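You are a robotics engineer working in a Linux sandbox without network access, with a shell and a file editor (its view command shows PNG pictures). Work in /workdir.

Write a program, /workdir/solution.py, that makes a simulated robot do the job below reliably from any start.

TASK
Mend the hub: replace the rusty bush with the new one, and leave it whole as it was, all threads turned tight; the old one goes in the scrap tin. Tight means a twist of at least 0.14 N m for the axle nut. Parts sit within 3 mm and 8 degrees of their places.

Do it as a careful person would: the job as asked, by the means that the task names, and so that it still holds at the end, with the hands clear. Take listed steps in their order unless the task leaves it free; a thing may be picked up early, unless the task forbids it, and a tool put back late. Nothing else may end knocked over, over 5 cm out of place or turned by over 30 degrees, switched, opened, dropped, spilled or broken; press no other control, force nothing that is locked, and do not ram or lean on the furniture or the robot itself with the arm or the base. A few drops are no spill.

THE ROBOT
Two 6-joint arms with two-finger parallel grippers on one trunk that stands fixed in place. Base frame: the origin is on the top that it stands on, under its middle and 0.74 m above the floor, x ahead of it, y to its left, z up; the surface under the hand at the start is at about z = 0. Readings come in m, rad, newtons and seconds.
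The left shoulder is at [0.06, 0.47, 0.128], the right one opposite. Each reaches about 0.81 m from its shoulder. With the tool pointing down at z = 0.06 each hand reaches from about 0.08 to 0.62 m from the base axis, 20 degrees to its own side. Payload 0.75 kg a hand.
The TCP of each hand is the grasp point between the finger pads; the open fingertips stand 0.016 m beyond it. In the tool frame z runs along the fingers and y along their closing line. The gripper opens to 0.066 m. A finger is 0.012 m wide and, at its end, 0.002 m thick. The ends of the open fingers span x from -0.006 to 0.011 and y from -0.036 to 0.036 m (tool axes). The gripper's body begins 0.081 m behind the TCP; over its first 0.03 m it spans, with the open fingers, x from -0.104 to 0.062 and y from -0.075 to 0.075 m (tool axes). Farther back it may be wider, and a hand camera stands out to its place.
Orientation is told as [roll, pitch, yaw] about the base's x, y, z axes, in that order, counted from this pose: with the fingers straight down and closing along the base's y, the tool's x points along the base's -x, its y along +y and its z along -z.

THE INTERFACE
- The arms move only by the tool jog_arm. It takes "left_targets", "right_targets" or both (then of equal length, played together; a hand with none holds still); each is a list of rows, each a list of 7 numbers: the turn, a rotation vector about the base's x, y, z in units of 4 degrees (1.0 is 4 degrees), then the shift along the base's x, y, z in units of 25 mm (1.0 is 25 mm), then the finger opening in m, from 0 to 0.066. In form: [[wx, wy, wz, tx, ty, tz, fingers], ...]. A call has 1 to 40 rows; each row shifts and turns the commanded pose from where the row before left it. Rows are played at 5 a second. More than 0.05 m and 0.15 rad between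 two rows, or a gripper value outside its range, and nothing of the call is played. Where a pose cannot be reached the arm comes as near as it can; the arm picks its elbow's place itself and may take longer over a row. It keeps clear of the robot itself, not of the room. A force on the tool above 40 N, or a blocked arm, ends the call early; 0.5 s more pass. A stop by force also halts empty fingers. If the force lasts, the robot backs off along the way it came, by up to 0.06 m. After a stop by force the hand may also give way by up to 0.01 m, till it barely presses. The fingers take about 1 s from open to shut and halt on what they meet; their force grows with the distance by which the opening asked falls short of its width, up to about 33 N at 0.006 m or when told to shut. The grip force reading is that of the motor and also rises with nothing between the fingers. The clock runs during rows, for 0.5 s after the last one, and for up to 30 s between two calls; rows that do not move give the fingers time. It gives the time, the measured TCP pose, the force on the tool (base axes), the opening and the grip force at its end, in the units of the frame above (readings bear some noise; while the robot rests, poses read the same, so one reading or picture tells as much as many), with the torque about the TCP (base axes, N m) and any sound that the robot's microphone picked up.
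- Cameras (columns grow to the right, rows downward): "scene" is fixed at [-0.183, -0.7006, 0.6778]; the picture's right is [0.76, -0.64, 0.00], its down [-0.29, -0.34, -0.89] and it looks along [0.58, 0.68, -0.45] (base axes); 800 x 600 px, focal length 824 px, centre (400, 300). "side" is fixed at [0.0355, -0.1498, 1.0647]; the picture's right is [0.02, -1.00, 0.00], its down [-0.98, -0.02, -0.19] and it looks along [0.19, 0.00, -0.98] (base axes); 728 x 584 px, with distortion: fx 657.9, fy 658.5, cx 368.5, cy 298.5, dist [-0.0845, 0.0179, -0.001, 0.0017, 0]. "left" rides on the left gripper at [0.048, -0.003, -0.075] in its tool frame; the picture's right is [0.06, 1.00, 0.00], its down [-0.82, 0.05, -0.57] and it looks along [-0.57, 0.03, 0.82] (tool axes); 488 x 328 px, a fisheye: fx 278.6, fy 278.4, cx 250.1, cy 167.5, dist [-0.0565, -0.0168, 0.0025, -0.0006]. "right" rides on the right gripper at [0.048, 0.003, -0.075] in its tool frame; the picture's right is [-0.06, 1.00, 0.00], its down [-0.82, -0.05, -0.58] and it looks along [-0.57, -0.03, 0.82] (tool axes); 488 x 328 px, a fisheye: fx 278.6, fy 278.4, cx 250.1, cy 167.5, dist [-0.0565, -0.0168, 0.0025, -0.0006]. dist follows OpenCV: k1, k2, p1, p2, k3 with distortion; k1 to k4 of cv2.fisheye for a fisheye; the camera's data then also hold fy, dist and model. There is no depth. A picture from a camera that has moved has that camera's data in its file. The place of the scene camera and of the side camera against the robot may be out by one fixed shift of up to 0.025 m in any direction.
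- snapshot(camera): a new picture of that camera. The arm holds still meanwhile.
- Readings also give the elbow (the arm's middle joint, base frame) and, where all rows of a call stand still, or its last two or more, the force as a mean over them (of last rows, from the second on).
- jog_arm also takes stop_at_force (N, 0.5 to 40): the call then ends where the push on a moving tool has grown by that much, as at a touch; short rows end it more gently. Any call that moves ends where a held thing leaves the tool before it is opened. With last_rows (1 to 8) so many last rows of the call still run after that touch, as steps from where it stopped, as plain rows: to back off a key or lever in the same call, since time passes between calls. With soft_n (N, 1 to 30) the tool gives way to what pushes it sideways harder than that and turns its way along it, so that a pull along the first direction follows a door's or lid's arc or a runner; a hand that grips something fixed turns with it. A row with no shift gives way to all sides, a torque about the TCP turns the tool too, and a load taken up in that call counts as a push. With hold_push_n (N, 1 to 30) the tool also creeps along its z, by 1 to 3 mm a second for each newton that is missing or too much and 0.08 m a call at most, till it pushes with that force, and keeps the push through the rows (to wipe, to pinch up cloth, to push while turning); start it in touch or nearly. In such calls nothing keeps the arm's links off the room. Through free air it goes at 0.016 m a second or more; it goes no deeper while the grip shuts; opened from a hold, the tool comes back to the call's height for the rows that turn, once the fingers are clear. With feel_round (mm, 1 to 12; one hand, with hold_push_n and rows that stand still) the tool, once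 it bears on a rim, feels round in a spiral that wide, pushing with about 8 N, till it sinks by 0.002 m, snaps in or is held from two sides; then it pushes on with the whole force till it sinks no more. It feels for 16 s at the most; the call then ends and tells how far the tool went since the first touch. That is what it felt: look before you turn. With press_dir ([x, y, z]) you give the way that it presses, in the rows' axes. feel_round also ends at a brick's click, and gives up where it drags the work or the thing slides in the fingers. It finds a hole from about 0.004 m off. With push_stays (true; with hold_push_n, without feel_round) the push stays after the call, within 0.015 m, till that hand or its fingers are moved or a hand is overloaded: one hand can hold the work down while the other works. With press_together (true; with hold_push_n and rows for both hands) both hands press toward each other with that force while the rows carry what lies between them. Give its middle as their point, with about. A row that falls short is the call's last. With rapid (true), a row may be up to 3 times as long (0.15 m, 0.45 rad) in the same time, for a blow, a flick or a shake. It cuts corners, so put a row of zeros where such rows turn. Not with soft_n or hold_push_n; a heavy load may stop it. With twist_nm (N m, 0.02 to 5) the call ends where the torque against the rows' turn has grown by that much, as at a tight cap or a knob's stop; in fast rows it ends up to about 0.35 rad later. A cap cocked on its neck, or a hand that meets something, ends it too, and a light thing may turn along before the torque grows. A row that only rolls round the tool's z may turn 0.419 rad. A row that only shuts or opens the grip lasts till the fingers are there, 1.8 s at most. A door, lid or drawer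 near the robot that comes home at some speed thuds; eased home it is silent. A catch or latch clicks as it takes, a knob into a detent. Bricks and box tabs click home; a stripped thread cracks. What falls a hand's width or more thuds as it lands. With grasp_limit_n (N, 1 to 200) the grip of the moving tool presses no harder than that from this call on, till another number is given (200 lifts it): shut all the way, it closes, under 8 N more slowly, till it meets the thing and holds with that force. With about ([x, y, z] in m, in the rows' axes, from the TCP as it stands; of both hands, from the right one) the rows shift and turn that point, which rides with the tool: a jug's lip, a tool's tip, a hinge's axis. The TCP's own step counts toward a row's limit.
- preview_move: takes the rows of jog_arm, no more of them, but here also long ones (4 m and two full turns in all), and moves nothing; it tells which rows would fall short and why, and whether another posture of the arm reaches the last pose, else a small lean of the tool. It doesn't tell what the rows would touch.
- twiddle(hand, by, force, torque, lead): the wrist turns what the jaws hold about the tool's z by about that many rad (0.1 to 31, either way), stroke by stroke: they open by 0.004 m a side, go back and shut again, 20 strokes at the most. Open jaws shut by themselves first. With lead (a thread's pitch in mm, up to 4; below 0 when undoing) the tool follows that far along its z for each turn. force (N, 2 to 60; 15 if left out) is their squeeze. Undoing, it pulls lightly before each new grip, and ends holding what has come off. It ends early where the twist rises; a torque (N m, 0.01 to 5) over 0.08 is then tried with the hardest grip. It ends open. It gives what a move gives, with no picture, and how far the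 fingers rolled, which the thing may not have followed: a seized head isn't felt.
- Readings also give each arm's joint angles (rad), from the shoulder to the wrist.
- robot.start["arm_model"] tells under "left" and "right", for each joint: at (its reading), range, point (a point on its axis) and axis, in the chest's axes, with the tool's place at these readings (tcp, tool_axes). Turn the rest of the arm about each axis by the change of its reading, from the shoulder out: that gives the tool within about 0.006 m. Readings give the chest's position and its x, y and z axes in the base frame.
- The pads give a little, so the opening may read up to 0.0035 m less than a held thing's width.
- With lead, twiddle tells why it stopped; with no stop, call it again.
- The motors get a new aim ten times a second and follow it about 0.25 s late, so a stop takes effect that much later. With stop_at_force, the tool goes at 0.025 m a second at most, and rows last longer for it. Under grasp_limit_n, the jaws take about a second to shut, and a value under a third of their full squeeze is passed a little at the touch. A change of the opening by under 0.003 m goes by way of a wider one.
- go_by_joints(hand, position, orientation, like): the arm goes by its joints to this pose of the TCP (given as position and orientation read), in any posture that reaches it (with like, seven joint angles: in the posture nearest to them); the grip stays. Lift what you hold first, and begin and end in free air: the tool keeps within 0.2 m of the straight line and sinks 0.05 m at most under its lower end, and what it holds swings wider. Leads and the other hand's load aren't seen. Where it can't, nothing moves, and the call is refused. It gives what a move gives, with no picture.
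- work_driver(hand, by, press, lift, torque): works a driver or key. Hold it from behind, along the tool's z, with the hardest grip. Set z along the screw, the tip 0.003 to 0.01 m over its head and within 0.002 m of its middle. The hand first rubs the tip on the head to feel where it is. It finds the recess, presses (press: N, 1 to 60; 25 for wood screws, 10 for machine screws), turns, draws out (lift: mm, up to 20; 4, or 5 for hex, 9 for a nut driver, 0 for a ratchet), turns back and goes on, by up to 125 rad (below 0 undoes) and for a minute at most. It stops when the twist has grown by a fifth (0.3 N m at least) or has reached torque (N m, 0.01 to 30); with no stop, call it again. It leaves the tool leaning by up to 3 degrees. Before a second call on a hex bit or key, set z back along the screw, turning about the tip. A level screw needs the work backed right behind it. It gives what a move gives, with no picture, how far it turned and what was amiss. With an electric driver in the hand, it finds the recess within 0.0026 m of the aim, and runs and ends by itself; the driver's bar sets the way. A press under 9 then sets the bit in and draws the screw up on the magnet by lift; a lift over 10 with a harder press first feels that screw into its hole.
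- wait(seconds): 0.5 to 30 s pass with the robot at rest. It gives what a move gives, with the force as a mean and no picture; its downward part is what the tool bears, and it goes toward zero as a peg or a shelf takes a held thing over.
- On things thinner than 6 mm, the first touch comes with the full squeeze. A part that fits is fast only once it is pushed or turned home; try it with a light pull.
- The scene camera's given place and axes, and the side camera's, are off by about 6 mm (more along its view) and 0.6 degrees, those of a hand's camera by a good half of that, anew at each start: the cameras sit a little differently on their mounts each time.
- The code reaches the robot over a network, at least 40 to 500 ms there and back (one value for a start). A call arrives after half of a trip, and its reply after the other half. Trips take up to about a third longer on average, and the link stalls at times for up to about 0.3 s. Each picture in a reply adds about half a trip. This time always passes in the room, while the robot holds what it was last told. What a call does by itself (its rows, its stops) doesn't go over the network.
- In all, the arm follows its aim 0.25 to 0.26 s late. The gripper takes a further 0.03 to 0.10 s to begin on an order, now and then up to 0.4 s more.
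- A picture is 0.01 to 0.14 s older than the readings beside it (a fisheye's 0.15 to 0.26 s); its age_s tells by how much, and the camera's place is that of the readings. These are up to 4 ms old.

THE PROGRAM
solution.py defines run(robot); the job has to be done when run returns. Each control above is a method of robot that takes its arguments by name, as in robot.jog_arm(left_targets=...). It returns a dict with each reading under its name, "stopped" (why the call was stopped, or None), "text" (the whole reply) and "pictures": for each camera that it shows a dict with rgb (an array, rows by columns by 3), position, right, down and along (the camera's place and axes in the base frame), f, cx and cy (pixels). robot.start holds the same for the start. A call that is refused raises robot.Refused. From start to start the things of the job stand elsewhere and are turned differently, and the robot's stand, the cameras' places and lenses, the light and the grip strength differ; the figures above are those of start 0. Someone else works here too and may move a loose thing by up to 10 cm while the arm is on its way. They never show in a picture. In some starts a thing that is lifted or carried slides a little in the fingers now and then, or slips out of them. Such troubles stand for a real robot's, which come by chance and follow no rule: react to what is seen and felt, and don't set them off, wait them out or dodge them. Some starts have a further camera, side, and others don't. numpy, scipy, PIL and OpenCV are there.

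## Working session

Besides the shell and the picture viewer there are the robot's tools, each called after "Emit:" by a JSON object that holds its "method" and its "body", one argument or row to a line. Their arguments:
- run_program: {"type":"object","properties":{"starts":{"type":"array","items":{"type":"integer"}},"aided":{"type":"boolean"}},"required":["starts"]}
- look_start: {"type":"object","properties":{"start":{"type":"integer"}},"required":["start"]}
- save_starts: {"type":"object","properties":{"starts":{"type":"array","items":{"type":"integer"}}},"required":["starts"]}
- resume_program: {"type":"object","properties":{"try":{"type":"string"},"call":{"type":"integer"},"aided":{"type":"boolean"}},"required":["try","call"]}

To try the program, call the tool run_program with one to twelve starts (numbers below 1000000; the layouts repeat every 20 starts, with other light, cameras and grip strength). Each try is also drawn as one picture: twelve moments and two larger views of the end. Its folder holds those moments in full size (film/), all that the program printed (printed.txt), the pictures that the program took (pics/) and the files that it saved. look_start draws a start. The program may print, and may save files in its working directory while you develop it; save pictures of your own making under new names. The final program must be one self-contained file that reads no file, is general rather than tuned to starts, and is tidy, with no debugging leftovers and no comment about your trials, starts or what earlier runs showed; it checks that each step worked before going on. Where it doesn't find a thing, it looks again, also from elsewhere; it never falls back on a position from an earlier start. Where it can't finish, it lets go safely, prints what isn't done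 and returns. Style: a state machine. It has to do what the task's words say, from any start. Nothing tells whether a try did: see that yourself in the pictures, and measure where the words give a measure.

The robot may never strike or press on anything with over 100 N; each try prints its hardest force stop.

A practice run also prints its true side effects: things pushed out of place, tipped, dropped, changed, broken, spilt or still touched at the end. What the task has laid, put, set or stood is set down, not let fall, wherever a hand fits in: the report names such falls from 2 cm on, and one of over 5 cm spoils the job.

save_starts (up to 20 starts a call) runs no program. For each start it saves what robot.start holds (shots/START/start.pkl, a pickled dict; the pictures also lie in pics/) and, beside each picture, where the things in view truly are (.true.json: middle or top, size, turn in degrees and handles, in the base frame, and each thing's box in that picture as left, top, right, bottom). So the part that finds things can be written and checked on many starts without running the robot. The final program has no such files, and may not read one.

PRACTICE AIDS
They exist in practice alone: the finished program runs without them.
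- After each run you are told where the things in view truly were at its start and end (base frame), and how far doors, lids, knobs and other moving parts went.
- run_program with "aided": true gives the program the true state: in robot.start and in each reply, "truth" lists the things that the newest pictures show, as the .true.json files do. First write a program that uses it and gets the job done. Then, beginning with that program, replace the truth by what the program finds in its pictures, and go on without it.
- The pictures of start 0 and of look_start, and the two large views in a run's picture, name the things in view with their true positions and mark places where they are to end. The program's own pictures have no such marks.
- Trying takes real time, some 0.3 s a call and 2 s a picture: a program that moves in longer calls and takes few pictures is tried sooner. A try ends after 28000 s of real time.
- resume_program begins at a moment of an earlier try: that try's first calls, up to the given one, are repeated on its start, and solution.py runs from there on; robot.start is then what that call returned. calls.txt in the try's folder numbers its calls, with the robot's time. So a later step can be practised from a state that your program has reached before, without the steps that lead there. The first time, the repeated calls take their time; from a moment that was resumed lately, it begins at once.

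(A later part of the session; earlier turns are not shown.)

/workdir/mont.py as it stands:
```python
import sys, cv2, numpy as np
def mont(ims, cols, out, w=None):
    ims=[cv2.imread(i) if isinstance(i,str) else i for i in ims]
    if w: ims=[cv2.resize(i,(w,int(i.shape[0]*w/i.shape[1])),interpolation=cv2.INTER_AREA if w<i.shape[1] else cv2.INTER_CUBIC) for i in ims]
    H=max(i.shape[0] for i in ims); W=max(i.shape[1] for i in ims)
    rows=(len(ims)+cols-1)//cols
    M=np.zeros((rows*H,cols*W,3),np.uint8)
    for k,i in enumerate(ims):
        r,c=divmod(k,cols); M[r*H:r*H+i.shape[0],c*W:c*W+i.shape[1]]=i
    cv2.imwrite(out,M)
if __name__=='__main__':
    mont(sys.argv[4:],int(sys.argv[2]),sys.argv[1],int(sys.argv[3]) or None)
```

View /workdir/v/a.png

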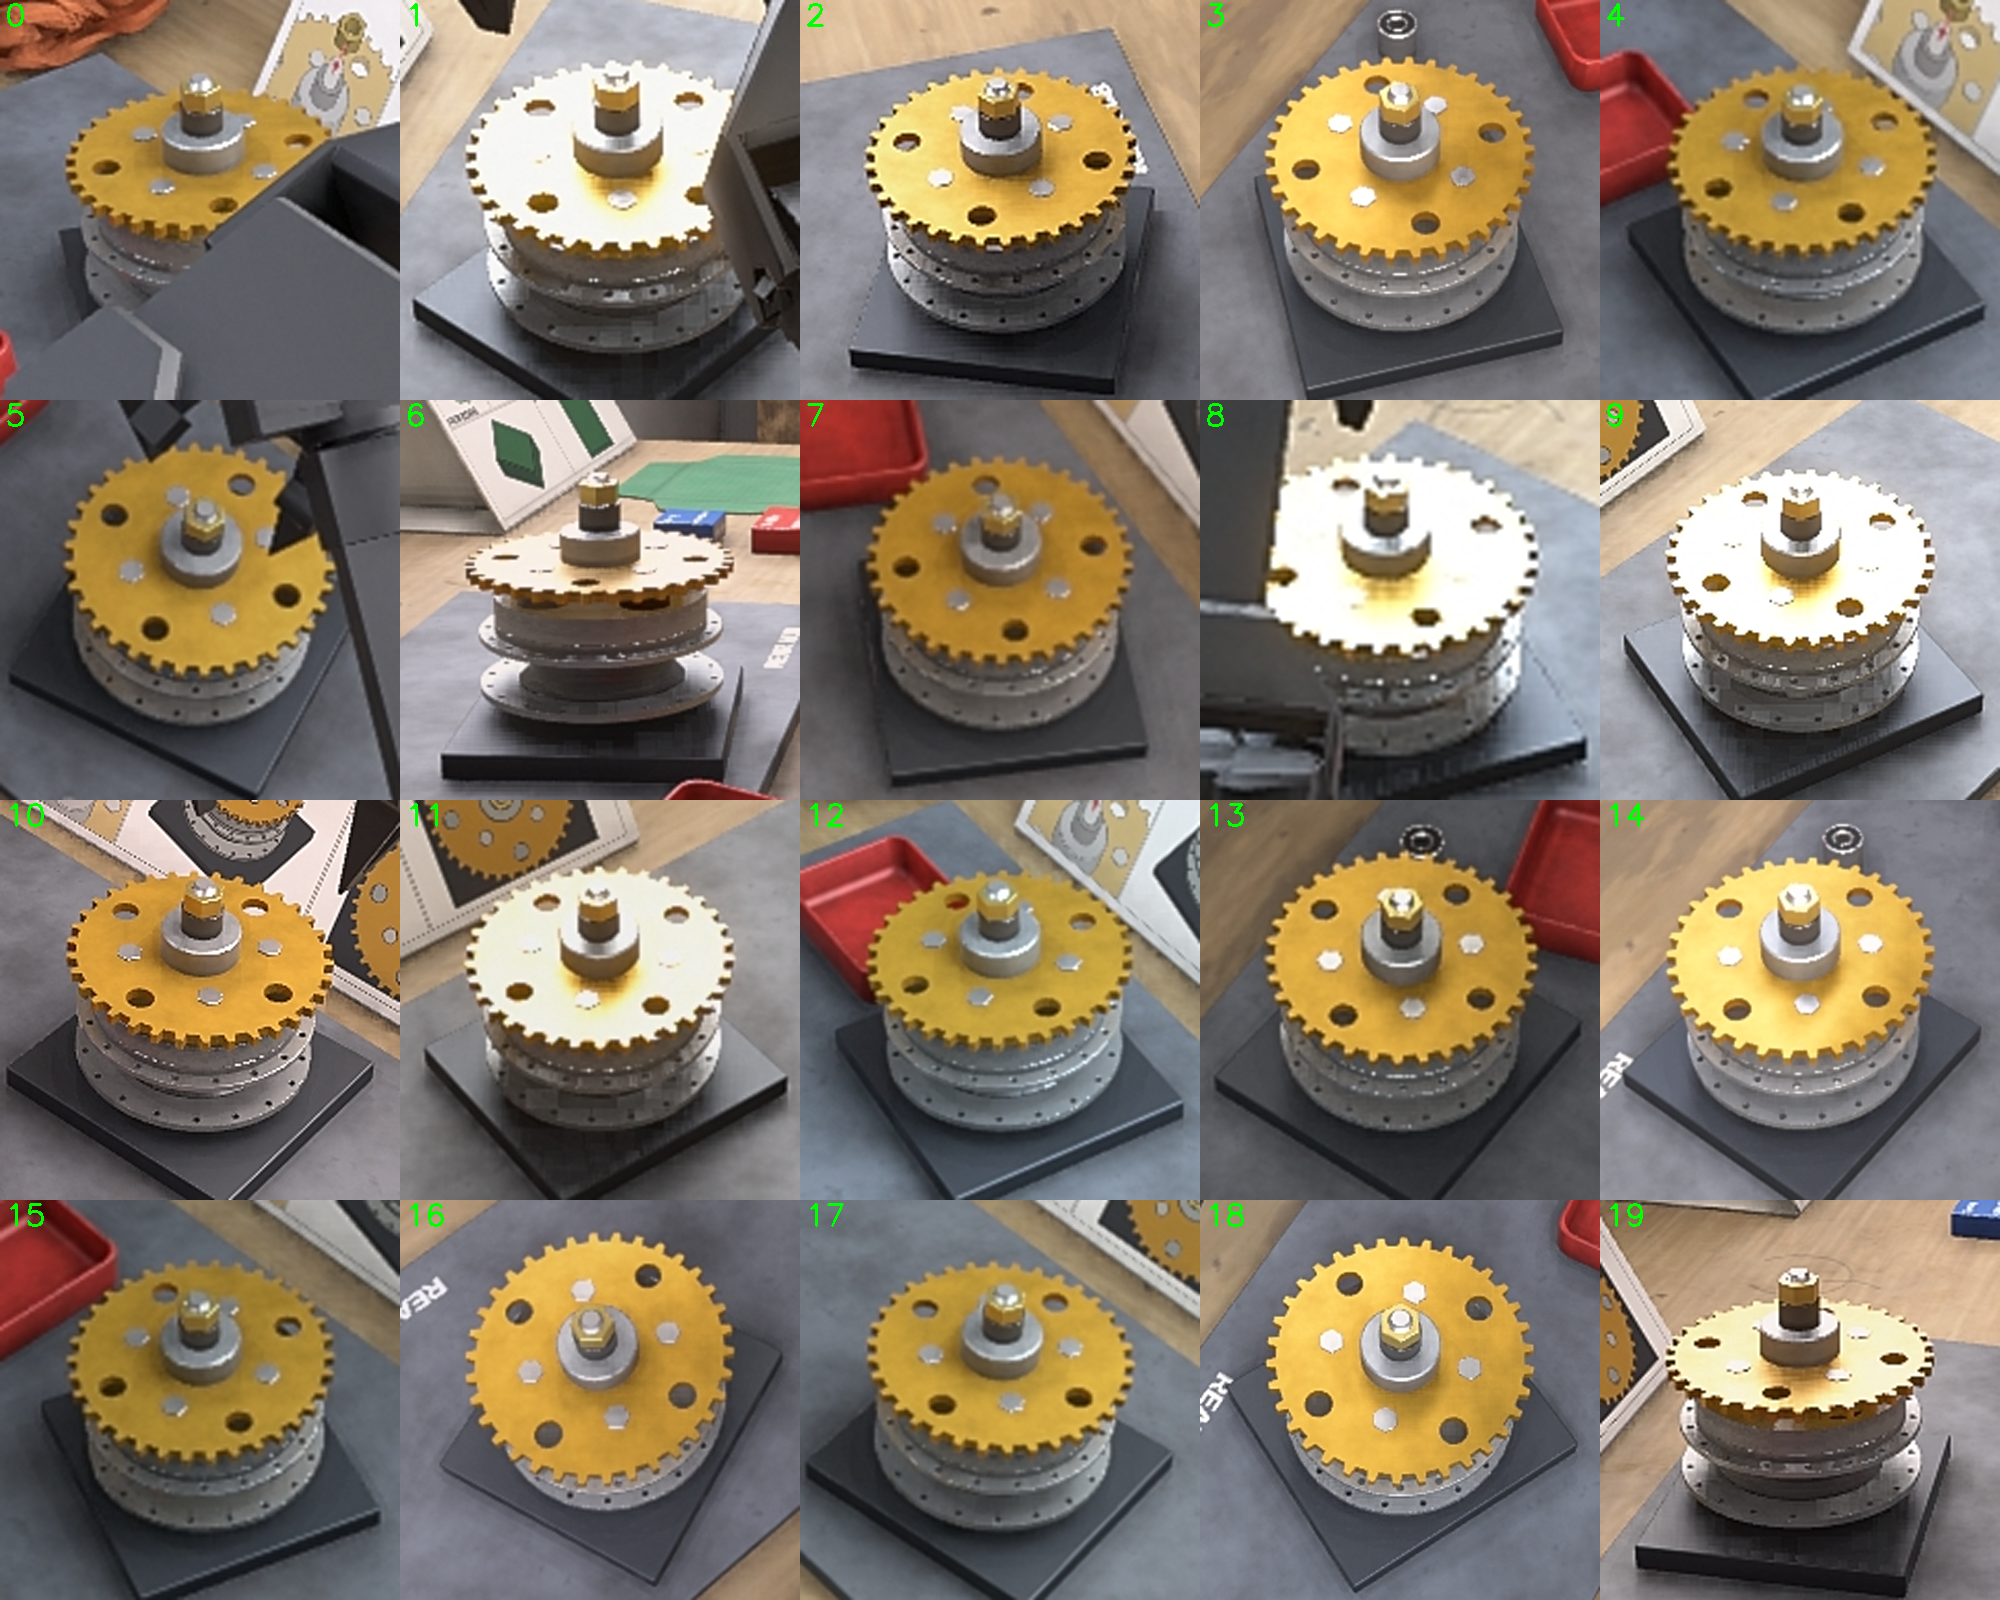

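View /workdir/v/b.png

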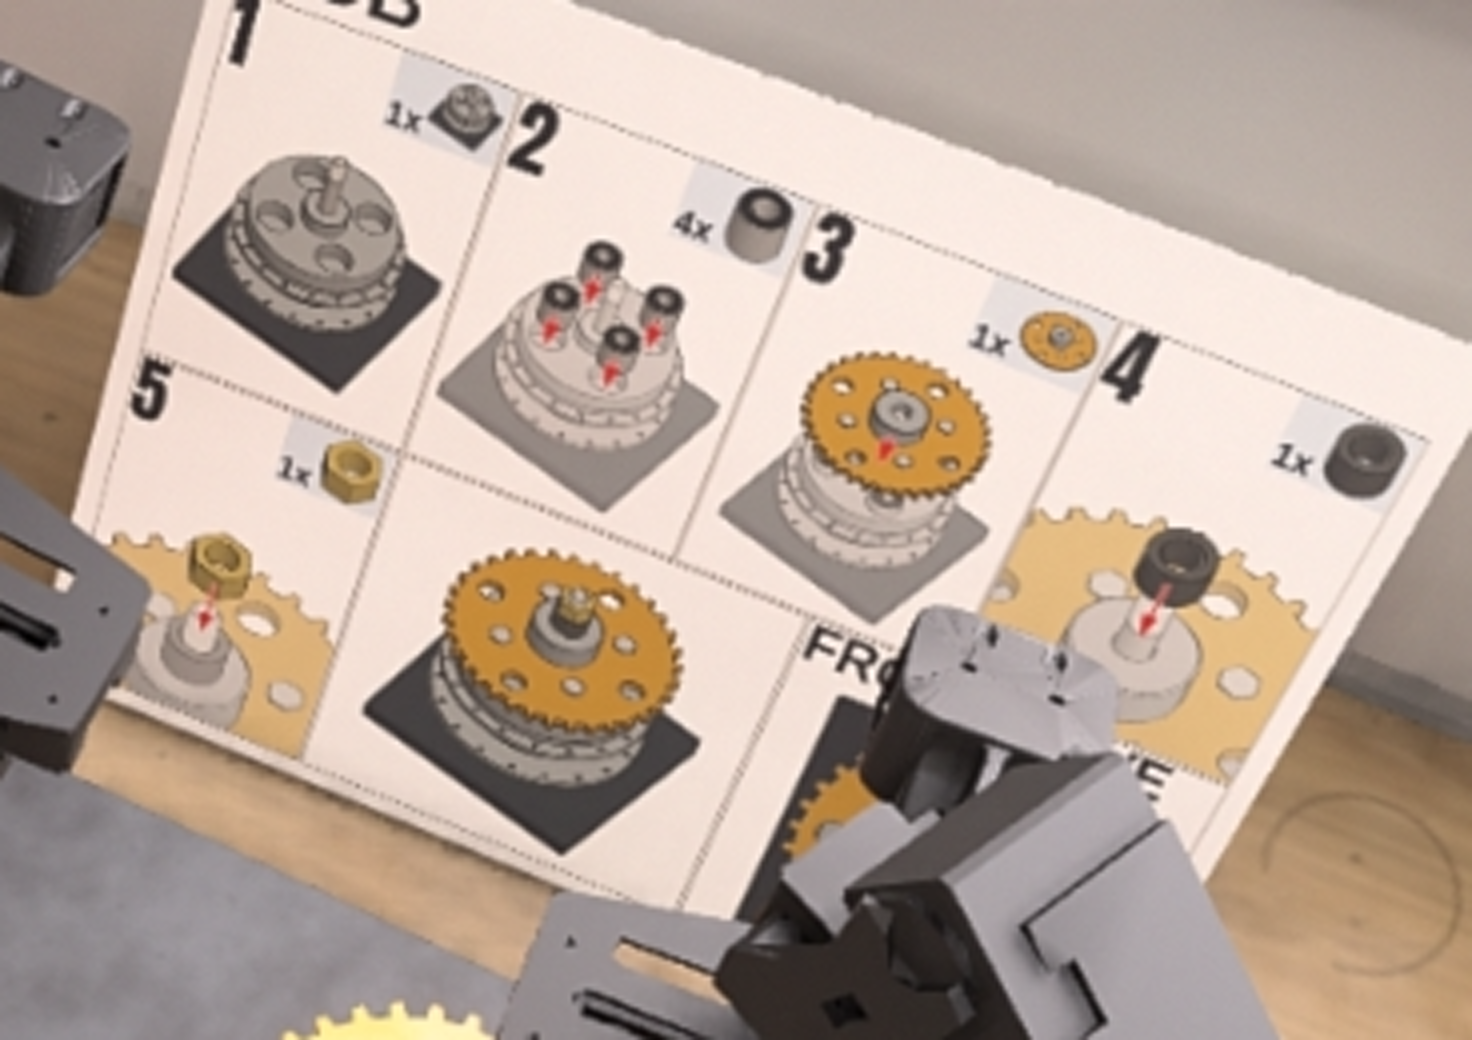

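View /workdir/v/c.png

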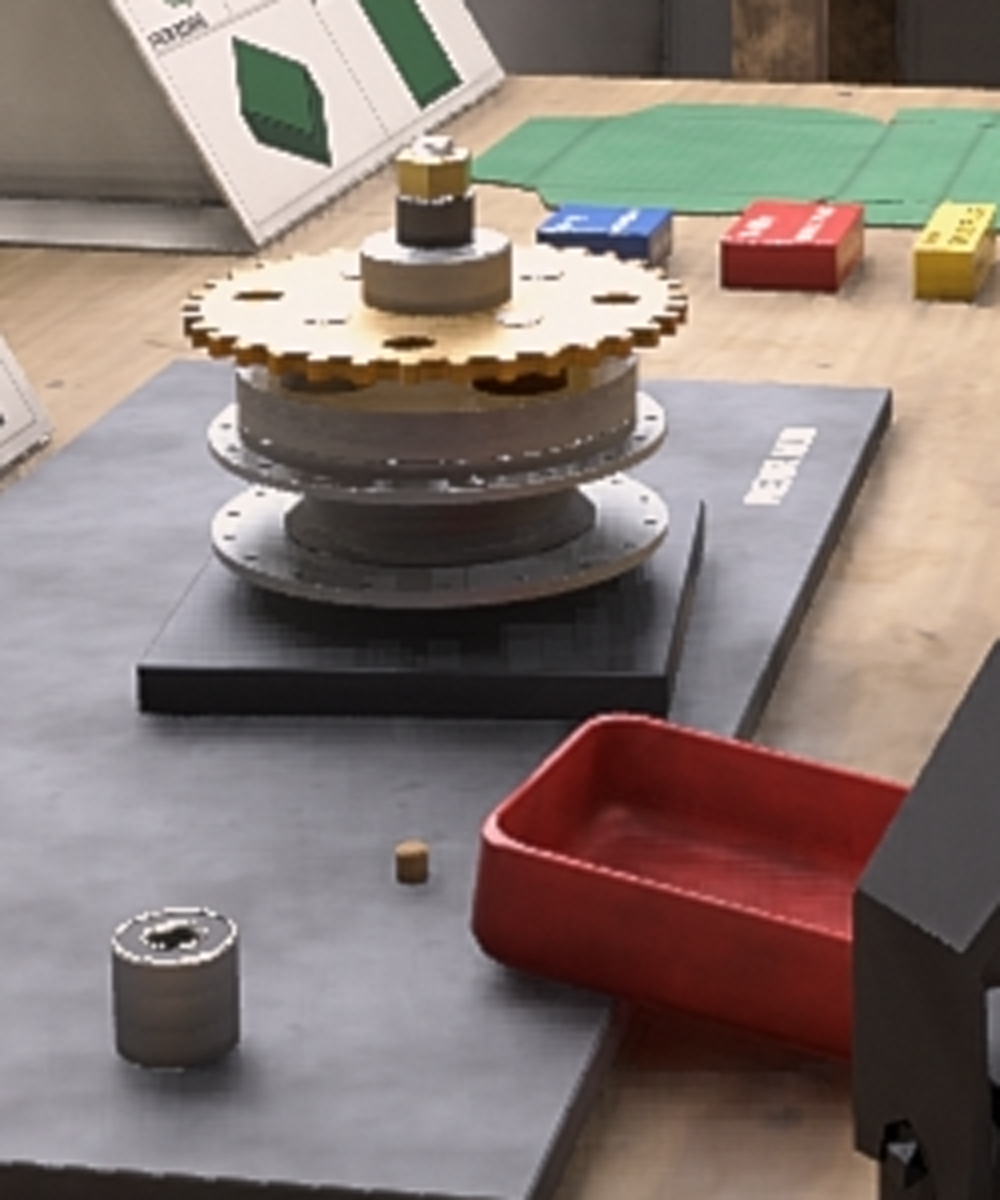

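```bash
cd /workdir; python3 mont.py v/a.png 4 488 shots/{1,2,3,7,16,9}/pics/000_{left,right}.png
```

```text
(no output)
```

View /workdir/v/a.png

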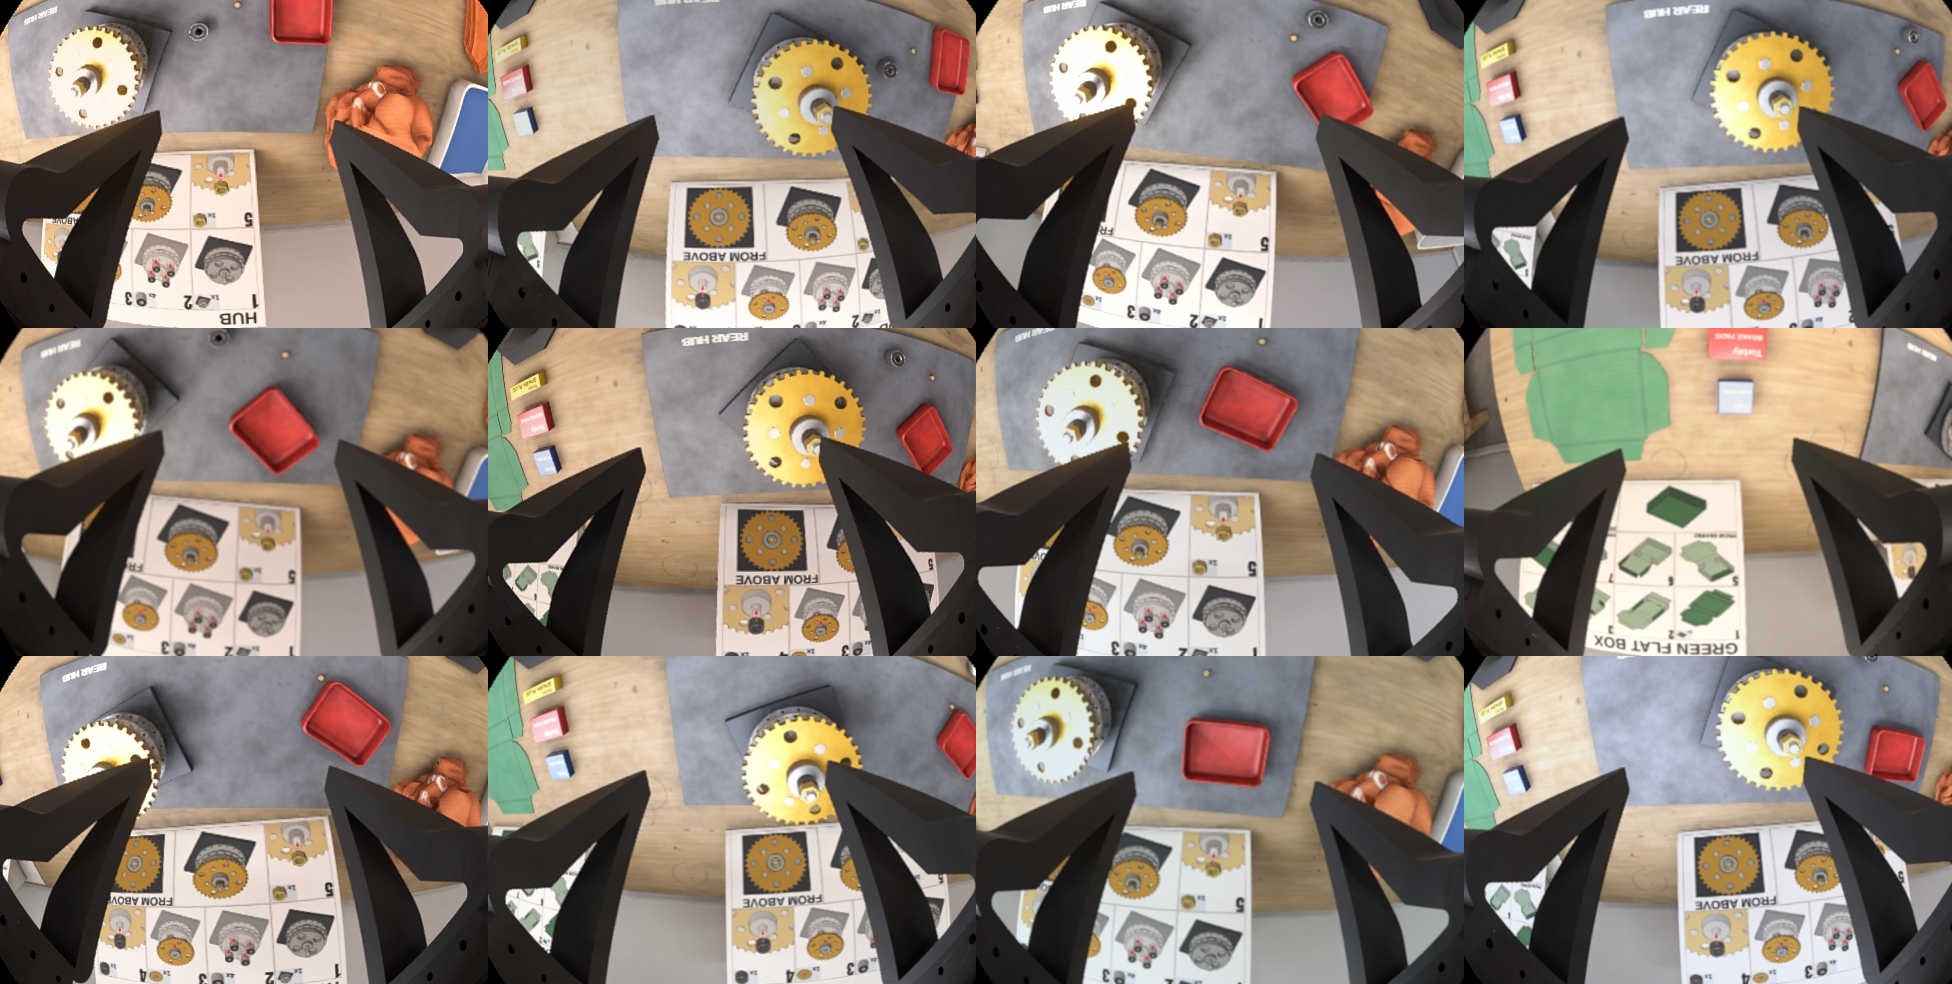

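```bash
cd /workdir; cat > geo.py <<'E'
import numpy as np, cv2
from scipy.spatial.transform import Rotation as Rot
R0=np.diag([-1.,1,-1])
def tool_R(rpy): return Rot.from_euler('xyz',rpy).as_matrix()@R0
E
python3 -c "
import pickle, numpy as np
from geo import *
np.set_printoptions(precision=4,suppress=True,linewidth=200)
for i in range(20):
    s=pickle.load(open(f'shots/{i}/start.pkl','rb'))
    for h in ['left','right']:
        R=tool_R(s[h+'_orientation']);p=np.array(s[h+'_position']);c=s['pictures'][h]
        if h=='left' or i<3: print(i,h,R.T@(c['position']-p),R.T@c['along'],R.T@c['right'],c['f'],c['fy'],c['cx'],c['cy'],c['dist'],c['rgb'].shape, s['arm_model'][h]['point'][0], s['chest position'])
"
```

```text
0 left [ 0.0482 -0.0029 -0.0738] [-0.5737  0.0354  0.8183] [ 0.0596  0.9982 -0.0014] 278.6 278.4 250.1 167.5 [-0.0565 -0.0168  0.0025 -0.0006] (328, 488, 3) [0.06, 0.47, -0.048] [-0.0001, -0.0, 0.1279]
0 right [ 0.0473  0.0027 -0.0753] [-0.5748 -0.0337  0.8176] [-0.0593  0.9983 -0.0006] 278.6 278.4 250.1 167.5 [-0.0565 -0.0168  0.0025 -0.0006] (328, 488, 3) [0.06, -0.47, -0.048] [-0.0001, -0.0, 0.1279]
1 left [ 0.0482 -0.0026 -0.0741] [-0.5752  0.0339  0.8174] [0.0596 0.9982 0.0006] 278.6 278.4 250.1 167.5 [-0.0565 -0.0168  0.0025 -0.0006] (328, 488, 3) [0.06, 0.47, -0.048] [0.0, -0.0001, 0.1282]
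1 right [ 0.0473  0.0026 -0.0751] [-0.5736 -0.0347  0.8184] [-0.058   0.9982  0.0015] 278.6 278.4 250.1 167.5 [-0.0565 -0.0168  0.0025 -0.0006] (328, 488, 3) [0.06, -0.47, -0.048] [0.0, -0.0001, 0.1282]
2 left [ 0.0482 -0.0026 -0.074 ] [-0.574   0.0332  0.8182] [0.0598 0.9982 0.0014] 278.6 278.4 250.1 167.5 [-0.0565 -0.0168  0.0025 -0.0006] (328, 488, 3) [0.06, 0.47, -0.048] [0.0001, 0.0001, 0.128]
2 right [ 0.0474  0.0022 -0.0753] [-0.5753 -0.0352  0.8172] [-0.0606  0.9981  0.0005] 278.6 278.4 250.1 167.5 [-0.0565 -0.0168  0.0025 -0.0006] (328, 488, 3) [0.06, -0.47, -0.048] [0.0001, 0.0001, 0.128]
3 left [ 0.0476 -0.0029 -0.0738] [-0.5745  0.0352  0.8178] [ 0.0594  0.9982 -0.0013] 278.6 278.4 250.1 167.5 [-0.0565 -0.0168  0.0025 -0.0006] (328, 488, 3) [0.06, 0.47, -0.048] [0.0001, 0.0001, 0.1282]
4 left [ 0.0475 -0.0028 -0.0742] [-0.5729  0.0367  0.8188] [ 0.0609  0.9981 -0.0021] 278.6 278.4 250.1 167.5 [-0.0565 -0.0168  0.0025 -0.0006] (328, 488, 3) [0.06, 0.47, -0.048] [0.0001, -0.0, 0.128]
5 left [ 0.0482 -0.0026 -0.0741] [-0.5739  0.0342  0.8183] [ 0.0594  0.9983 -0.    ] 278.6 278.4 250.1 167.5 [-0.0565 -0.0168  0.0025 -0.0006] (328, 488, 3) [0.06, 0.47, -0.048] [-0.0, 0.0001, 0.128]
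6 left [ 0.0482 -0.0033 -0.0742] [-0.5748  0.0346  0.8175] [ 0.0594  0.9982 -0.0005] 278.6 278.4 250.1 167.5 [-0.0565 -0.0168  0.0025 -0.0006] (328, 488, 3) [0.06, 0.47, -0.048] [0.0, 0.0, 0.128]
7 left [ 0.048  -0.0023 -0.0741] [-0.5731  0.0356  0.8188] [ 0.0593  0.9983 -0.0019] 278.6 278.4 250.1 167.5 [-0.0565 -0.0168  0.0025 -0.0006] (328, 488, 3) [0.06, 0.47, -0.048] [0.0001, 0.0, 0.1278]
8 left [ 0.0482 -0.0028 -0.074 ] [-0.5748  0.035   0.8176] [ 0.0609  0.9982 -0.    ] 278.6 278.4 250.1 167.5 [-0.0565 -0.0168  0.0025 -0.0006] (328, 488, 3) [0.06, 0.47, -0.048] [0.0001, 0.0002, 0.1282]
9 left [ 0.0485 -0.0034 -0.0737] [-0.5736  0.0353  0.8185] [ 0.0614  0.998  -0.0001] 278.6 278.4 250.1 167.5 [-0.0565 -0.0168  0.0025 -0.0006] (328, 488, 3) [0.06, 0.47, -0.048] [0.0001, 0.0001, 0.1281]
10 left [ 0.0479 -0.0027 -0.0743] [-0.5739  0.0355  0.8182] [ 0.0592  0.9983 -0.0017] 278.6 278.4 250.1 167.5 [-0.0565 -0.0168  0.0025 -0.0006] (328, 488, 3) [0.06, 0.47, -0.048] [-0.0002, -0.0001, 0.1279]
11 left [ 0.0481 -0.0032 -0.0741] [-0.5744  0.0341  0.8179] [0.0595 0.9982 0.0001] 278.6 278.4 250.1 167.5 [-0.0565 -0.0168  0.0025 -0.0006] (328, 488, 3) [0.06, 0.47, -0.048] [0.0001, -0.0001, 0.128]
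12 left [ 0.0483 -0.0025 -0.0738] [-0.5741  0.0343  0.818 ] [0.0601 0.9982 0.0003] 278.6 278.4 250.1 167.5 [-0.0565 -0.0168  0.0025 -0.0006] (328, 488, 3) [0.06, 0.47, -0.048] [-0.0001, 0.0001, 0.128]
13 left [ 0.0483 -0.0028 -0.0743] [-0.5753  0.0347  0.8171] [ 0.0598  0.9982 -0.0003] 278.6 278.4 250.1 167.5 [-0.0565 -0.0168  0.0025 -0.0006] (328, 488, 3) [0.06, 0.47, -0.048] [0.0002, 0.0001, 0.1278]
14 left [ 0.0477 -0.0028 -0.0739] [-0.5742  0.0356  0.818 ] [ 0.061   0.9982 -0.0006] 278.6 278.4 250.1 167.5 [-0.0565 -0.0168  0.0025 -0.0006] (328, 488, 3) [0.06, 0.47, -0.048] [0.0001, 0.0001, 0.128]
15 left [ 0.0479 -0.0027 -0.0738] [-0.5727  0.0336  0.819 ] [0.0611 0.9981 0.0017] 278.6 278.4 250.1 167.5 [-0.0565 -0.0168  0.0025 -0.0006] (328, 488, 3) [0.06, 0.47, -0.048] [0.0001, -0.0002, 0.1282]
16 left [ 0.0475 -0.0032 -0.0738] [-0.5737  0.0354  0.8183] [ 0.0596  0.9982 -0.0013] 278.6 278.4 250.1 167.5 [-0.0565 -0.0168  0.0025 -0.0006] (328, 488, 3) [0.06, 0.47, -0.048] [0.0, 0.0001, 0.128]
17 left [ 0.0481 -0.0027 -0.0741] [-0.5749  0.0345  0.8176] [ 0.0594  0.9983 -0.0003] 278.6 278.4 250.1 167.5 [-0.0565 -0.0168  0.0025 -0.0006] (328, 488, 3) [0.06, 0.47, -0.048] [-0.0, -0.0001, 0.1279]
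18 left [ 0.0481 -0.0025 -0.0742] [-0.5745  0.0345  0.8178] [ 0.0587  0.9983 -0.0009] 278.6 278.4 250.1 167.5 [-0.0565 -0.0168  0.0025 -0.0006] (328, 488, 3) [0.06, 0.47, -0.048] [-0.0, 0.0, 0.1281]
19 left [ 0.0477 -0.0027 -0.0737] [-0.5746  0.0353  0.8177] [ 0.0607  0.9982 -0.0004] 278.6 278.4 250.1 167.5 [-0.0565 -0.0168  0.0025 -0.0006] (328, 488, 3) [0.06, 0.47, -0.048] [-0.0001, -0.0001, 0.1279]
```

```bash
cd /workdir; cat > lib0.py <<'E'
import numpy as np, cv2, pickle, time
from scipy.spatial.transform import Rotation as Rot
np.set_printoptions(precision=4,suppress=True,linewidth=200)
R0=np.diag([-1.,1,-1])
def tool_R(rpy): return Rot.from_euler('xyz',rpy).as_matrix()@R0
def Rz(a): return Rot.from_rotvec([0,0,a]).as_matrix()
def down(yaw=0.,pitch=0.): return Rz(yaw)@Rot.from_rotvec([0,pitch,0]).as_matrix()@R0
class Bot:
    def __init__(s,robot):
        s.r=robot; s.last=dict(robot.start); s.n=0; s.log=[]
        s.gap={h:min(0.066,robot.start[h+'_finger_gap']+0.0003) for h in ('left','right')}
    def pos(s,h): return np.array(s.last[h+'_position'])
    def rot(s,h): return tool_R(s.last[h+'_orientation'])
    def show(s,h,tag=''):
        l=s.last
        print(tag,'t',l['time'],np.array(l[h+'_position'])*1000,np.round(np.degrees(l[h+'_orientation']),1),'F',l[h+'_contact_force'],'T',l[h+'_torque'],'gap',l[h+'_finger_gap'],l[h+'_grip_force'],l['stopped'] or '')
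    def call(s,name,**k):
        r=getattr(s.r,name)(**k); s.last.update(r); s.reply=r; return r
    def step(s,h,d=(0,0,0),w=(0,0,0),gap=None,n=None,speed=0.03,**k):
        d=np.array(d,float); w=np.array(w,float)
        if gap is not None: s.gap[h]=gap
        if n is None: n=int(max(1,np.ceil(np.linalg.norm(d)/speed),np.ceil(np.linalg.norm(w)/0.12)))
        row=list(np.degrees(w)/4/n)+list(d/0.025/n)+[s.gap[h]]
        return s.call('jog_arm',**{h+'_targets':[[float(x) for x in row]]*n},**k)
    def goto(s,h,p,R=None,**k):
        w=Rot.from_matrix(R@s.rot(h).T).as_rotvec() if R is not None else (0,0,0)
        return s.step(h,np.array(p)-s.pos(h),w,**k)
    def snap(s,cam,tag=''):
        r=s.call('snapshot',camera=cam); p=r['pictures'][cam]
        pickle.dump(dict(pic=p,cam=cam,tag=tag,read={k:v for k,v in s.last.items() if k not in('pictures',)}),open(f'snap{s.n:03d}.pkl','wb'))
        cv2.imwrite(f'snap{s.n:03d}.png',p['rgb'][...,::-1]); s.n+=1
        return p
E
cat > e.py <<'E'
def run(robot):
    b=Bot(robot)
    T={t['name']:t for t in robot.start['truth']}
    hub=np.array(T['axle nut']['centre'])
    h='left'
    r=b.goto('right',[0.28,-0.30,0.31],down()); print(r['text']); print(r.keys(), r['pictures'].keys())
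    b.goto(h,hub+[0,0,0.10],down()); b.show(h,'goto')
    r=b.step(h,n=2); b.show(h,'zero'); 
    b.step(h,n=2); b.show(h,'zero')
    b.snap(h); print(b.reply['text'])
    for ax in range(3):
        for sg in (1,-1):
            for i in range(4):
                d=np.zeros(3); d[ax]=sg*0.002
                b.step(h,d); b.show(h,str(d*1000))
    b.goto(h,hub+[0,0,0.05],down()); b.show(h,'goto')
    b.snap(h)
    b.step(h,gap=0.03,n=4); b.show(h); b.snap(h)
    b.step(h,gap=0.0,n=4); b.show(h); b.snap(h)
    b.step(h,gap=0.066,n=4); b.show(h)
    for yaw in (-0.8,-1.57,0.8):
        b.goto(h,hub+[0,0,0.05],down(yaw)); b.show(h,'goto'); b.snap(h)
    b.goto(h,[0.28,0.3,0.25],down())
    h='right'
    b.goto(h,hub+[0,0,0.10],down()); b.show(h,'goto'); b.snap(h)
    for yaw in (0,0.8,1.57):
        b.goto(h,hub+[0,0,0.05],down(yaw)); b.show(h,'goto'); b.snap(h)
E
cat lib0.py e.py > solution.py
```

```text
(no output)
```

Emit:
{"method": "run_program", "body": {
  "starts": [1],
  "aided": true
}}

```text
start 1: the program ran to its end; ended at 60 s after 51 calls; force stops 0; side effects: none; picture: runs/002_start1/film.png
truly, at the start (base frame, m): rear wheel hub middle [0.335, 0.011, 0.083], turned -115.0 degrees; bush middle [0.306, 0.147, 0.024], turned -128.0 degrees; gold sprocket middle [0.335, 0.011, 0.105], turned -115.0 degrees; axle spacer middle [0.335, 0.011, 0.132], turned -115.0 degrees; axle nut middle [0.335, 0.011, 0.144], turned -115.0 degrees; tin top [0.268, 0.287, 0.016], turned 1.0 degrees; grey job board middle [0.337, 0.047, 0.01], turned -93.0 degrees; scrap tin middle [0.268, 0.287, 0.027], turned 1.0 degrees; rear hub leaflet middle [0.612, 0.017, 0.133], turned -90.0 degrees; orange t-shirt middle [0.458, 0.447, 0.044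], its own corners (two of the hem, then the upper outer ends) [[0.552, 0.455, 0.003], [0.448, 0.429, 0.002], [0.539, 0.576, 0.012], [0.527, 0.388, 0.001]], the middle of its top edge [0.348, 0.479, 0.005], 12% lying open
truly, at the end (base frame, m): rear wheel hub middle [0.335, 0.011, 0.083], turned -115.0 degrees; bush middle [0.306, 0.147, 0.024], turned -128.0 degrees; gold sprocket middle [0.335, 0.011, 0.105], turned -115.0 degrees; axle spacer middle [0.335, 0.011, 0.132], turned -115.0 degrees; axle nut middle [0.335, 0.011, 0.144], turned -115.0 degrees; tin top [0.268, 0.287, 0.016], turned 1.0 degrees; grey job board middle [0.337, 0.047, 0.01], turned -93.0 degrees; scrap tin middle [0.268, 0.287, 0.027], turned 1.0 degrees; rear hub leaflet middle [0.612, 0.017, 0.133], turned -90.0 degrees; orange t-shirt middle [0.458, 0.447, 0.044], its own corners (two of the hem, then the upper outer ends) [[0.552, 0.455, 0.003], [0.448, 0.429, 0.002], [0.539, 0.576, 0.012], [0.527, 0.388, 0.001]], the middle of its top edge [0.348, 0.479, 0.005], 12% lying open
truly, parts that move: green flat box left back ear turns from 90 (shut) to 0 (open) degrees: 0 at the start, 0 to 0 on the way, 0 at the end; green flat box left side turns from 90 (shut) to 0 (open) degrees: 0 at the start, 0 to 0 on the way, 0 at the end; green flat box left lid wing turns from 90 (shut) to 0 (open) degrees: 0 at the start, 0 to 0 on the way, 0 at the end
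.6 252.4] [0.7 0.3 0.1] F [-5.8, 10.2, -8.3] T [-0.23, -0.16, -0.03] gap 0.0662 0.1 
[ 0. -2.  0.] t 20.4 [328.   43.9 256.1] [0.3 0.1 0.1] F [-8.7, 14.2, -7.9] T [-0.2, -0.06, -0.01] gap 0.0662 0.0 
[ 0. -2.  0.] t 21.3 [328.8  42.6 257. ] [0.3 0.1 0.1] F [-8.9, 12.9, -6.9] T [-0.25, -0.12, -0.01] gap 0.0662 0.0 
[ 0. -2.  0.] t 22.3 [329.4  41.6 257. ] [0.2 0.1 0.1] F [-7.7, 11.7, -5.7] T [-0.23, -0.13, -0.03] gap 0.0662 0.1 
[0. 0. 2.] t 23.2 [329.8  40.6 259. ] [ 0.1 -0.1  0.1] F [-4.4, 7.3, -3.3] T [-0.41, -0.22, -0.03] gap 0.0662 0.2 
[0. 0. 2.] t 24.2 [329.7  40.6 259.8] [-0.1 -0.2  0.1] F [-1.4, 3.8, -1.6] T [-0.6, -0.32, -0.03] gap 0.0662 0.1 
[0. 0. 2.] t 25.1 [329.9  40.4 258.7] [0.1 0.  0.1] F [1.4, -0.9, 0.6] T [-0.07, -0.02, -0.04] gap 0.0662 0.0 
[0. 0. 2.] t 26.1 [329.4  39.6 249.9] [1.5 0.8 0. ] F [3.0, -2.7, -4.0] T [0.21, 0.18, -0.04] gap 0.0662 0.0 
[ 0.  0. -2.] t 27.1 [329.   40.4 252.5] [1.2 0.6 0. ] F [-1.0, 1.5, -3.2] T [-0.2, -0.1, -0.02] gap 0.0662 0.0 
[ 0.  0. -2.] t 28.0 [330.   38.7 250.1] [0.7 0.3 0. ] F [7.8, -10.0, 3.4] T [-0.1, -0.01, -0.06] gap 0.0662 0.0 
[ 0.  0. -2.] t 29.0 [329.5  39.5 244.4] [1.2 0.7 0. ] F [10.9, -18.2, 6.5] T [0.17, 0.12, -0.01] gap 0.0662 0.1 
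[ 0.  0. -2.] t 29.9 [329.5  39.4 242.9] [1.4 0.7 0. ] F [12.7, -19.5, 8.8] T [0.18, 0.14, -0.02] gap 0.0662 0.1 
goto t 31.0 [332.8  11.4 199.9] [-0.7 -0.6 -0.1] F [7.6, -11.4, 5.3] T [0.16, 0.1, 0.01] gap 0.0662 0.1 
 t 33.5 [332.   10.5 198.1] [-0.9 -0.4 -0.2] F [6.4, -11.7, 5.1] T [0.17, -0.01, 0.06] gap 0.0297 0.0 
 t 35.8 [332.1  10.5 194.5] [-0.6 -0.2 -0.2] F [9.7, -15.2, 6.2] T [0.22, 0.18, -0.01] gap 0.0 22.2 
 t 38.5 [332.3  10.2 192.6] [-0.6 -0.2 -0.2] F [10.2, -17.6, 6.8] T [0.23, 0.04, 0.01] gap 0.066 0.1 
goto t 40.6 [333.8  13.6 205.4] [ -1.2   0.2 -45.3] F [-10.7, 17.6, -8.6] T [-0.14, -0.23, 0.04] gap 0.066 0.1 
goto t 43.4 [336.7  10.8 187.5] [ -1.2   0.1 -90.3] F [8.6, -15.3, 6.0] T [0.13, 0.17, -0.04] gap 0.066 0.0 
goto t 48.6 [336.4  11.9 200.5] [ 1.4 -1.4 45.7] F [1.1, -1.7, 1.1] T [-0.13, -0.19, 0.02] gap 0.066 0.1 
goto t 54.5 [329.  -33.3 250.8] [0.1 0.  0.2] F [-3.8, -5.3, -2.1] T [0.14, -0.16, 0.01] gap 0.0662 0.0 
goto t 56.0 [331.2 -14.4 219.7] [-0.1  0.1  0.1] F [-3.5, -6.5, -1.9] T [0.15, -0.11, 0.04] gap 0.0662 0.0 
goto t 57.7 [330.7  -7.1 208.8] [-0.1  0.1 15.9] F [-1.3, -4.8, -1.8] T [0.25, -0.13, -0.01] gap 0.0662 0.1 
goto t 59.7 [331.   -2.3 189.9] [-0.1  1.7 36.1] F [3.5, 5.5, -2.5] T [0.0, 0.03, 0.0] gap 0.0662 0.0
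```

```bash
cd /workdir; ls runs/002_start1 runs/002_start1/pics | head -70 | tr '\n' ' '; head -c 5000 runs/002_start1/printed.txt; head -20 runs/002_start1/calls.txt | cut -c1-200; python3 mont.py v/a.png 4 488 runs/002_start1/snap*.png
```

```text
runs/002_start1: calls.txt film film.png pics printed.txt snap000.pkl snap000.png snap001.pkl snap001.png snap002.pkl snap002.png snap003.pkl snap003.png snap004.pkl snap004.png snap005.pkl snap005.png snap006.pkl snap006.png snap007.pkl snap007.png snap008.pkl snap008.png snap009.pkl snap009.png snap010.pkl snap010.png solution.py  runs/002_start1/pics: 000_left.json 000_left.png 000_right.json 000_right.png 000_scene.json 000_scene.png 000_side.json 000_side.png 006_left.json 006_left.png 036_left.json 036_left.png 039_left.json 039_left.png 041_left.json 041_left.png 045_left.json 045_left.png 047_left.json 047_left.png 050_left.json 050_left.png 054_right.json 054_right.png 056_right.json 056_right.png 058_right.json 058_right.png 061_right.json 061_right.png time: 2.3
left_position: [0.2985, 0.1899, 0.3401]
left_orientation: [0.012, 0.009, -0.005]
left_contact_force: [0.3, 0.1, 0.8]
left_torque: [0.04, 0.08, -0.01]
left_finger_gap: 0.0662
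left_grip_force: 0.0
left_joint angles: [0.866, 0.126, 0.0, 1.03, 0.0, 2.004, 0.86]
left_elbow: [0.1234, 0.3968, 0.4159]
right_position: [0.2774, -0.2996, 0.3157]
right_orientation: [0.002, 0.0, 0.0]
right_contact_force: [5.7, 4.9, 5.7]
right_torque: [-0.13, 0.06, -0.03]
right_finger_gap: 0.0662
right_grip_force: 0.1
right_joint angles: [0.663, -0.237, 0.0, 1.532, 0.002, 1.847, 0.663]
right_elbow: [0.0516, -0.4804, 0.4365]
right joints allow a turn about the tool's z of: [2.269, -3.665]
chest position: [0.0, -0.0001, 0.1282]
chest axes: [[1.0, 0.0, 0.0], [0.0, 1.0, 0.0], [0.0, 0.0, 1.0]]
dict_keys(['stopped', 'text', 'time', 'left_position', 'left_orientation', 'left_contact_force', 'left_torque', 'left_finger_gap', 'left_grip_force', 'left_joint angles', 'left_elbow', 'right_position', 'right_orientation', 'right_contact_force', 'right_torque', 'right_finger_gap', 'right_grip_force', 'right_joint angles', 'right_elbow', "right joints allow a turn about the tool's z of", 'chest position', 'chest axes', 'truth', 'pictures']) dict_keys([])
goto t 4.3 [325.5  37.8 258.4] [-0.3 -0.2 -0.2] F [-6.3, 11.0, -5.7] T [-0.21, -0.04, -0.05] gap 0.0662 0.0 
zero t 5.4 [325.9  37.8 257.2] [ 0.  -0.1 -0.2] F [-6.3, 11.1, -6.3] T [-0.24, -0.09, -0.02] gap 0.0662 0.1 
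zero t 6.5 [325.9  37.8 257.3] [ 0.  -0.1 -0.2] F [-6.9, 10.4, -5.7] T [-0.2, -0.09, -0.09] gap 0.0662 0.0 
taken
[2. 0. 0.] t 7.8 [326.3  37.5 256.8] [ 0.  -0.1 -0.1] F [-2.7, 3.4, -1.5] T [-0.02, 0.03, -0.02] gap 0.0662 0.1 
[2. 0. 0.] t 8.8 [328.9  39.2 255.3] [0.2 0.  0.1] F [-6.7, 10.2, -5.3] T [-0.19, -0.06, -0.03] gap 0.0662 0.0 
[2. 0. 0.] t 9.7 [331.3  38.9 253.8] [0.1 0.  0.1] F [1.0, -1.3, 0.6] T [0.07, 0.07, 0.02] gap 0.0662 0.0 
[2. 0. 0.] t 10.6 [332.9  39.8 254.8] [0.1 0.  0.1] F [-1.0, 4.2, -0.4] T [0.1, 0.09, 0.04] gap 0.0662 0.0 
[-2.  0.  0.] t 11.6 [332.9  39.8 254.8] [0.1 0.  0.1] F [0.2, -0.1, 1.1] T [0.11, 0.1, -0.01] gap 0.0662 0.0 
[-2.  0.  0.] t 12.5 [332.5  40.2 255.3] [0.1 0.  0.1] F [-4.7, 8.0, -3.9] T [-0.23, -0.12, -0.02] gap 0.0662 0.0 
[-2.  0.  0.] t 13.4 [332.1  38.8 252. ] [0.4 0.1 0. ] F [1.8, -4.4, 0.9] T [0.03, 0.02, -0.05] gap 0.0662 0.1 
[-2.  0.  0.] t 14.6 [327.9  39.4 256.8] [ 0.  -0.1  0. ] F [-6.1, 10.0, -4.7] T [-0.25, -0.1, -0.06] gap 0.0662 0.1 
[0. 2. 0.] t 15.7 [328.6  38.5 245.9] [1.3 0.7 0. ] F [9.1, -15.1, 6.6] T [0.2, 0.14, -0.02] gap 0.0662 0.1 
[0. 2. 0.] t 16.7 [328.5  40.  245.3] [1.4 0.7 0.1] F [11.9, -17.2, 7.0] T [0.24, 0.18, 0.02] gap 0.0662 0.0 
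[0. 2. 0.] t 17.6 [328.2  42.5 246.1] [1.2 0.7 0.1] F [10.1, -16.7, 6.1] T [0.11, 0.09, 0.0] gap 0.0662 0.1 
[0. 2. 0.] t 18.5 [328.   43.9 246.3] [1.3 0.7 0.1] F [12.6, -19.9, 9.8] T [0.21, 0.14, 0.01] gap 0.0662 0.0 
[ 0. -2.  0.] t 19.5 [327.5  44.6 252.4] [0.7 0.3 0.1] F [-5.8, 10.2, -8.3] T [-0.23, -0.16, -0.03] gap 0.0662 0.1 
[ 0. -2.  0.] t 20.4 [328.   43.9 256.1] [0.3 0.1 0.1] F [-8.7, 14.2, -7.9] T [-0.2, -0.06, -0.01] gap 0.0662 0.0 
[ 0. -2.  0.] t 21.3 [328.8  42.6 257. ] [0.3 0.1 0.1] F [-8.9, 12.9, -6.9] T [-0.25, -0.12, -0.01] gap 0.0662 0.0 
[ 0. -2.  0.] t 22.3 [329.4  41.6 257. ] [0.2 0.1 0.1] F [-7.7, 11.7, -5.7] T [-0.23, -0.13, -0.03] gap 0.0662 0.1 
[0. 0. 2.] t 23.2 [329.8  40.6 259. ] [ 0.1 -0.1  0.1] F [-4.4, 7.3, -3.3] T [-0.41, -0.22, -0.03] gap 0.0662 0.2 
[0. 0. 2.] t 24.2 [329.7  40.6 259.8] [-0.1 -0.2  0.1] F [-1.4, 3.8, -1.6] T [-0.6, -0.32, -0.03] gap 0.0662 0.1 
[0. 0. 2.] t 25.1 [329.9  40.4 258.7] [0.1 0.  0.1] F [1.4, -0.9, 0.6] T [-0.07, -0.02, -0.04] gap 0.0662 0.0 
[0. 0. 2.] t 26.1 [329.4  39.6 249.9] [1.5 0.8 0. ] F [3.0, -2.7, -4.0] T [0.21, 0.18, -0.04] gap 0.0662 0.0 
[ 0.  0. -2.] t 27.1 [329.   40.4 252.5] [1.2 0.6 0. ] F [-1.0, 1.5, -3.2] T [-0.2, -0.1, -0.02] gap 0.0662 0.0 
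[ 0.  0. -2.] t 28.0 [330.   38.7 250.1] [0.7 0.3 0. ] F [7.8, -10.0, 3.4] T [-0.1, -0.01, -0.06] gap 0.0662 0.0 
[ 0.  0. -2.] t 29.0 [329.5  39.5 244.4] [1.2 0.7 0. ] F [10.9, -18.2, 6.5] T [0.17, 0.12, -0.01] gap 0.0662 0.1 
[ 0.  0. -2.] t 29.9 [329.5  39.4 242.9] [1.4 0.7 0. ] F [12.7, -19.5, 8.8] T [0.18, 0.14, -0.02] gap 0.0662 0.1 
goto t 31.0 [332.8  11.4 199.9] [-0.7 -0.6 -0.1] F [7.6, -11.4, 5.3] T [0.16, 0.1, 0.01] gap 0.0662 0.1 
 t 33.5 [332.   10.5 198.1] [-0.9 -0.4 -0.2] F [6.4, -11.7, 5.1] T [0.17, -0.01, 0.06] gap 0.0297 0.0 
 t 35.8 [332.1  10.5 194.5] [-0.6 -0.2 -0.2] F [9.7, -15.2, 6.2] T [0.22, 0.18, -0.01] gap 0.0 22.2 
 t 38.5 [332.3  10.2 192.6] [-0.6 -0.2 -0.2] F [10.2, -17.6, 6.8] T [0.23, 0.04, 0.01] gap 0.066 0.1 
goto t 40.6 [333.8  13.6 205.4] [ -1.2   0.2 -45.3] F [-10.7, 17.6, -8.6] T [-0.14, -0.23, 0.04] gap 0.066 0.1 
goto t 43.4 [336.7  10.8 187.5] [ -1.2   0.1 -90.3] F [8.6, -15.3, 6.0] T [0.13, 0.17, -0.04] gap 0.066 0.0 
goto t 48.6 [336.4  11.9 200.5] [ 1.4 -1.4 45.7] F [1.1, -1.7, 1.1] T [-0.13, -0.19, 0.02] gap 01 2.3 s jog_arm
2 4.3 s jog_arm
3 5.4 s jog_arm
4 6.5 s jog_arm
5 6.8 s snapshot
6 7.8 s jog_arm
7 8.8 s jog_arm
8 9.7 s jog_arm
9 10.6 s jog_arm
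10 11.6 s jog_arm
11 12.5 s jog_arm
12 13.4 s jog_arm
13 14.6 s jog_arm
14 15.7 s jog_arm
15 16.7 s jog_arm
16 17.6 s jog_arm
17 18.5 s jog_arm
18 19.5 s jog_arm
19 20.4 s jog_arm
20 21.3 s jog_arm
```

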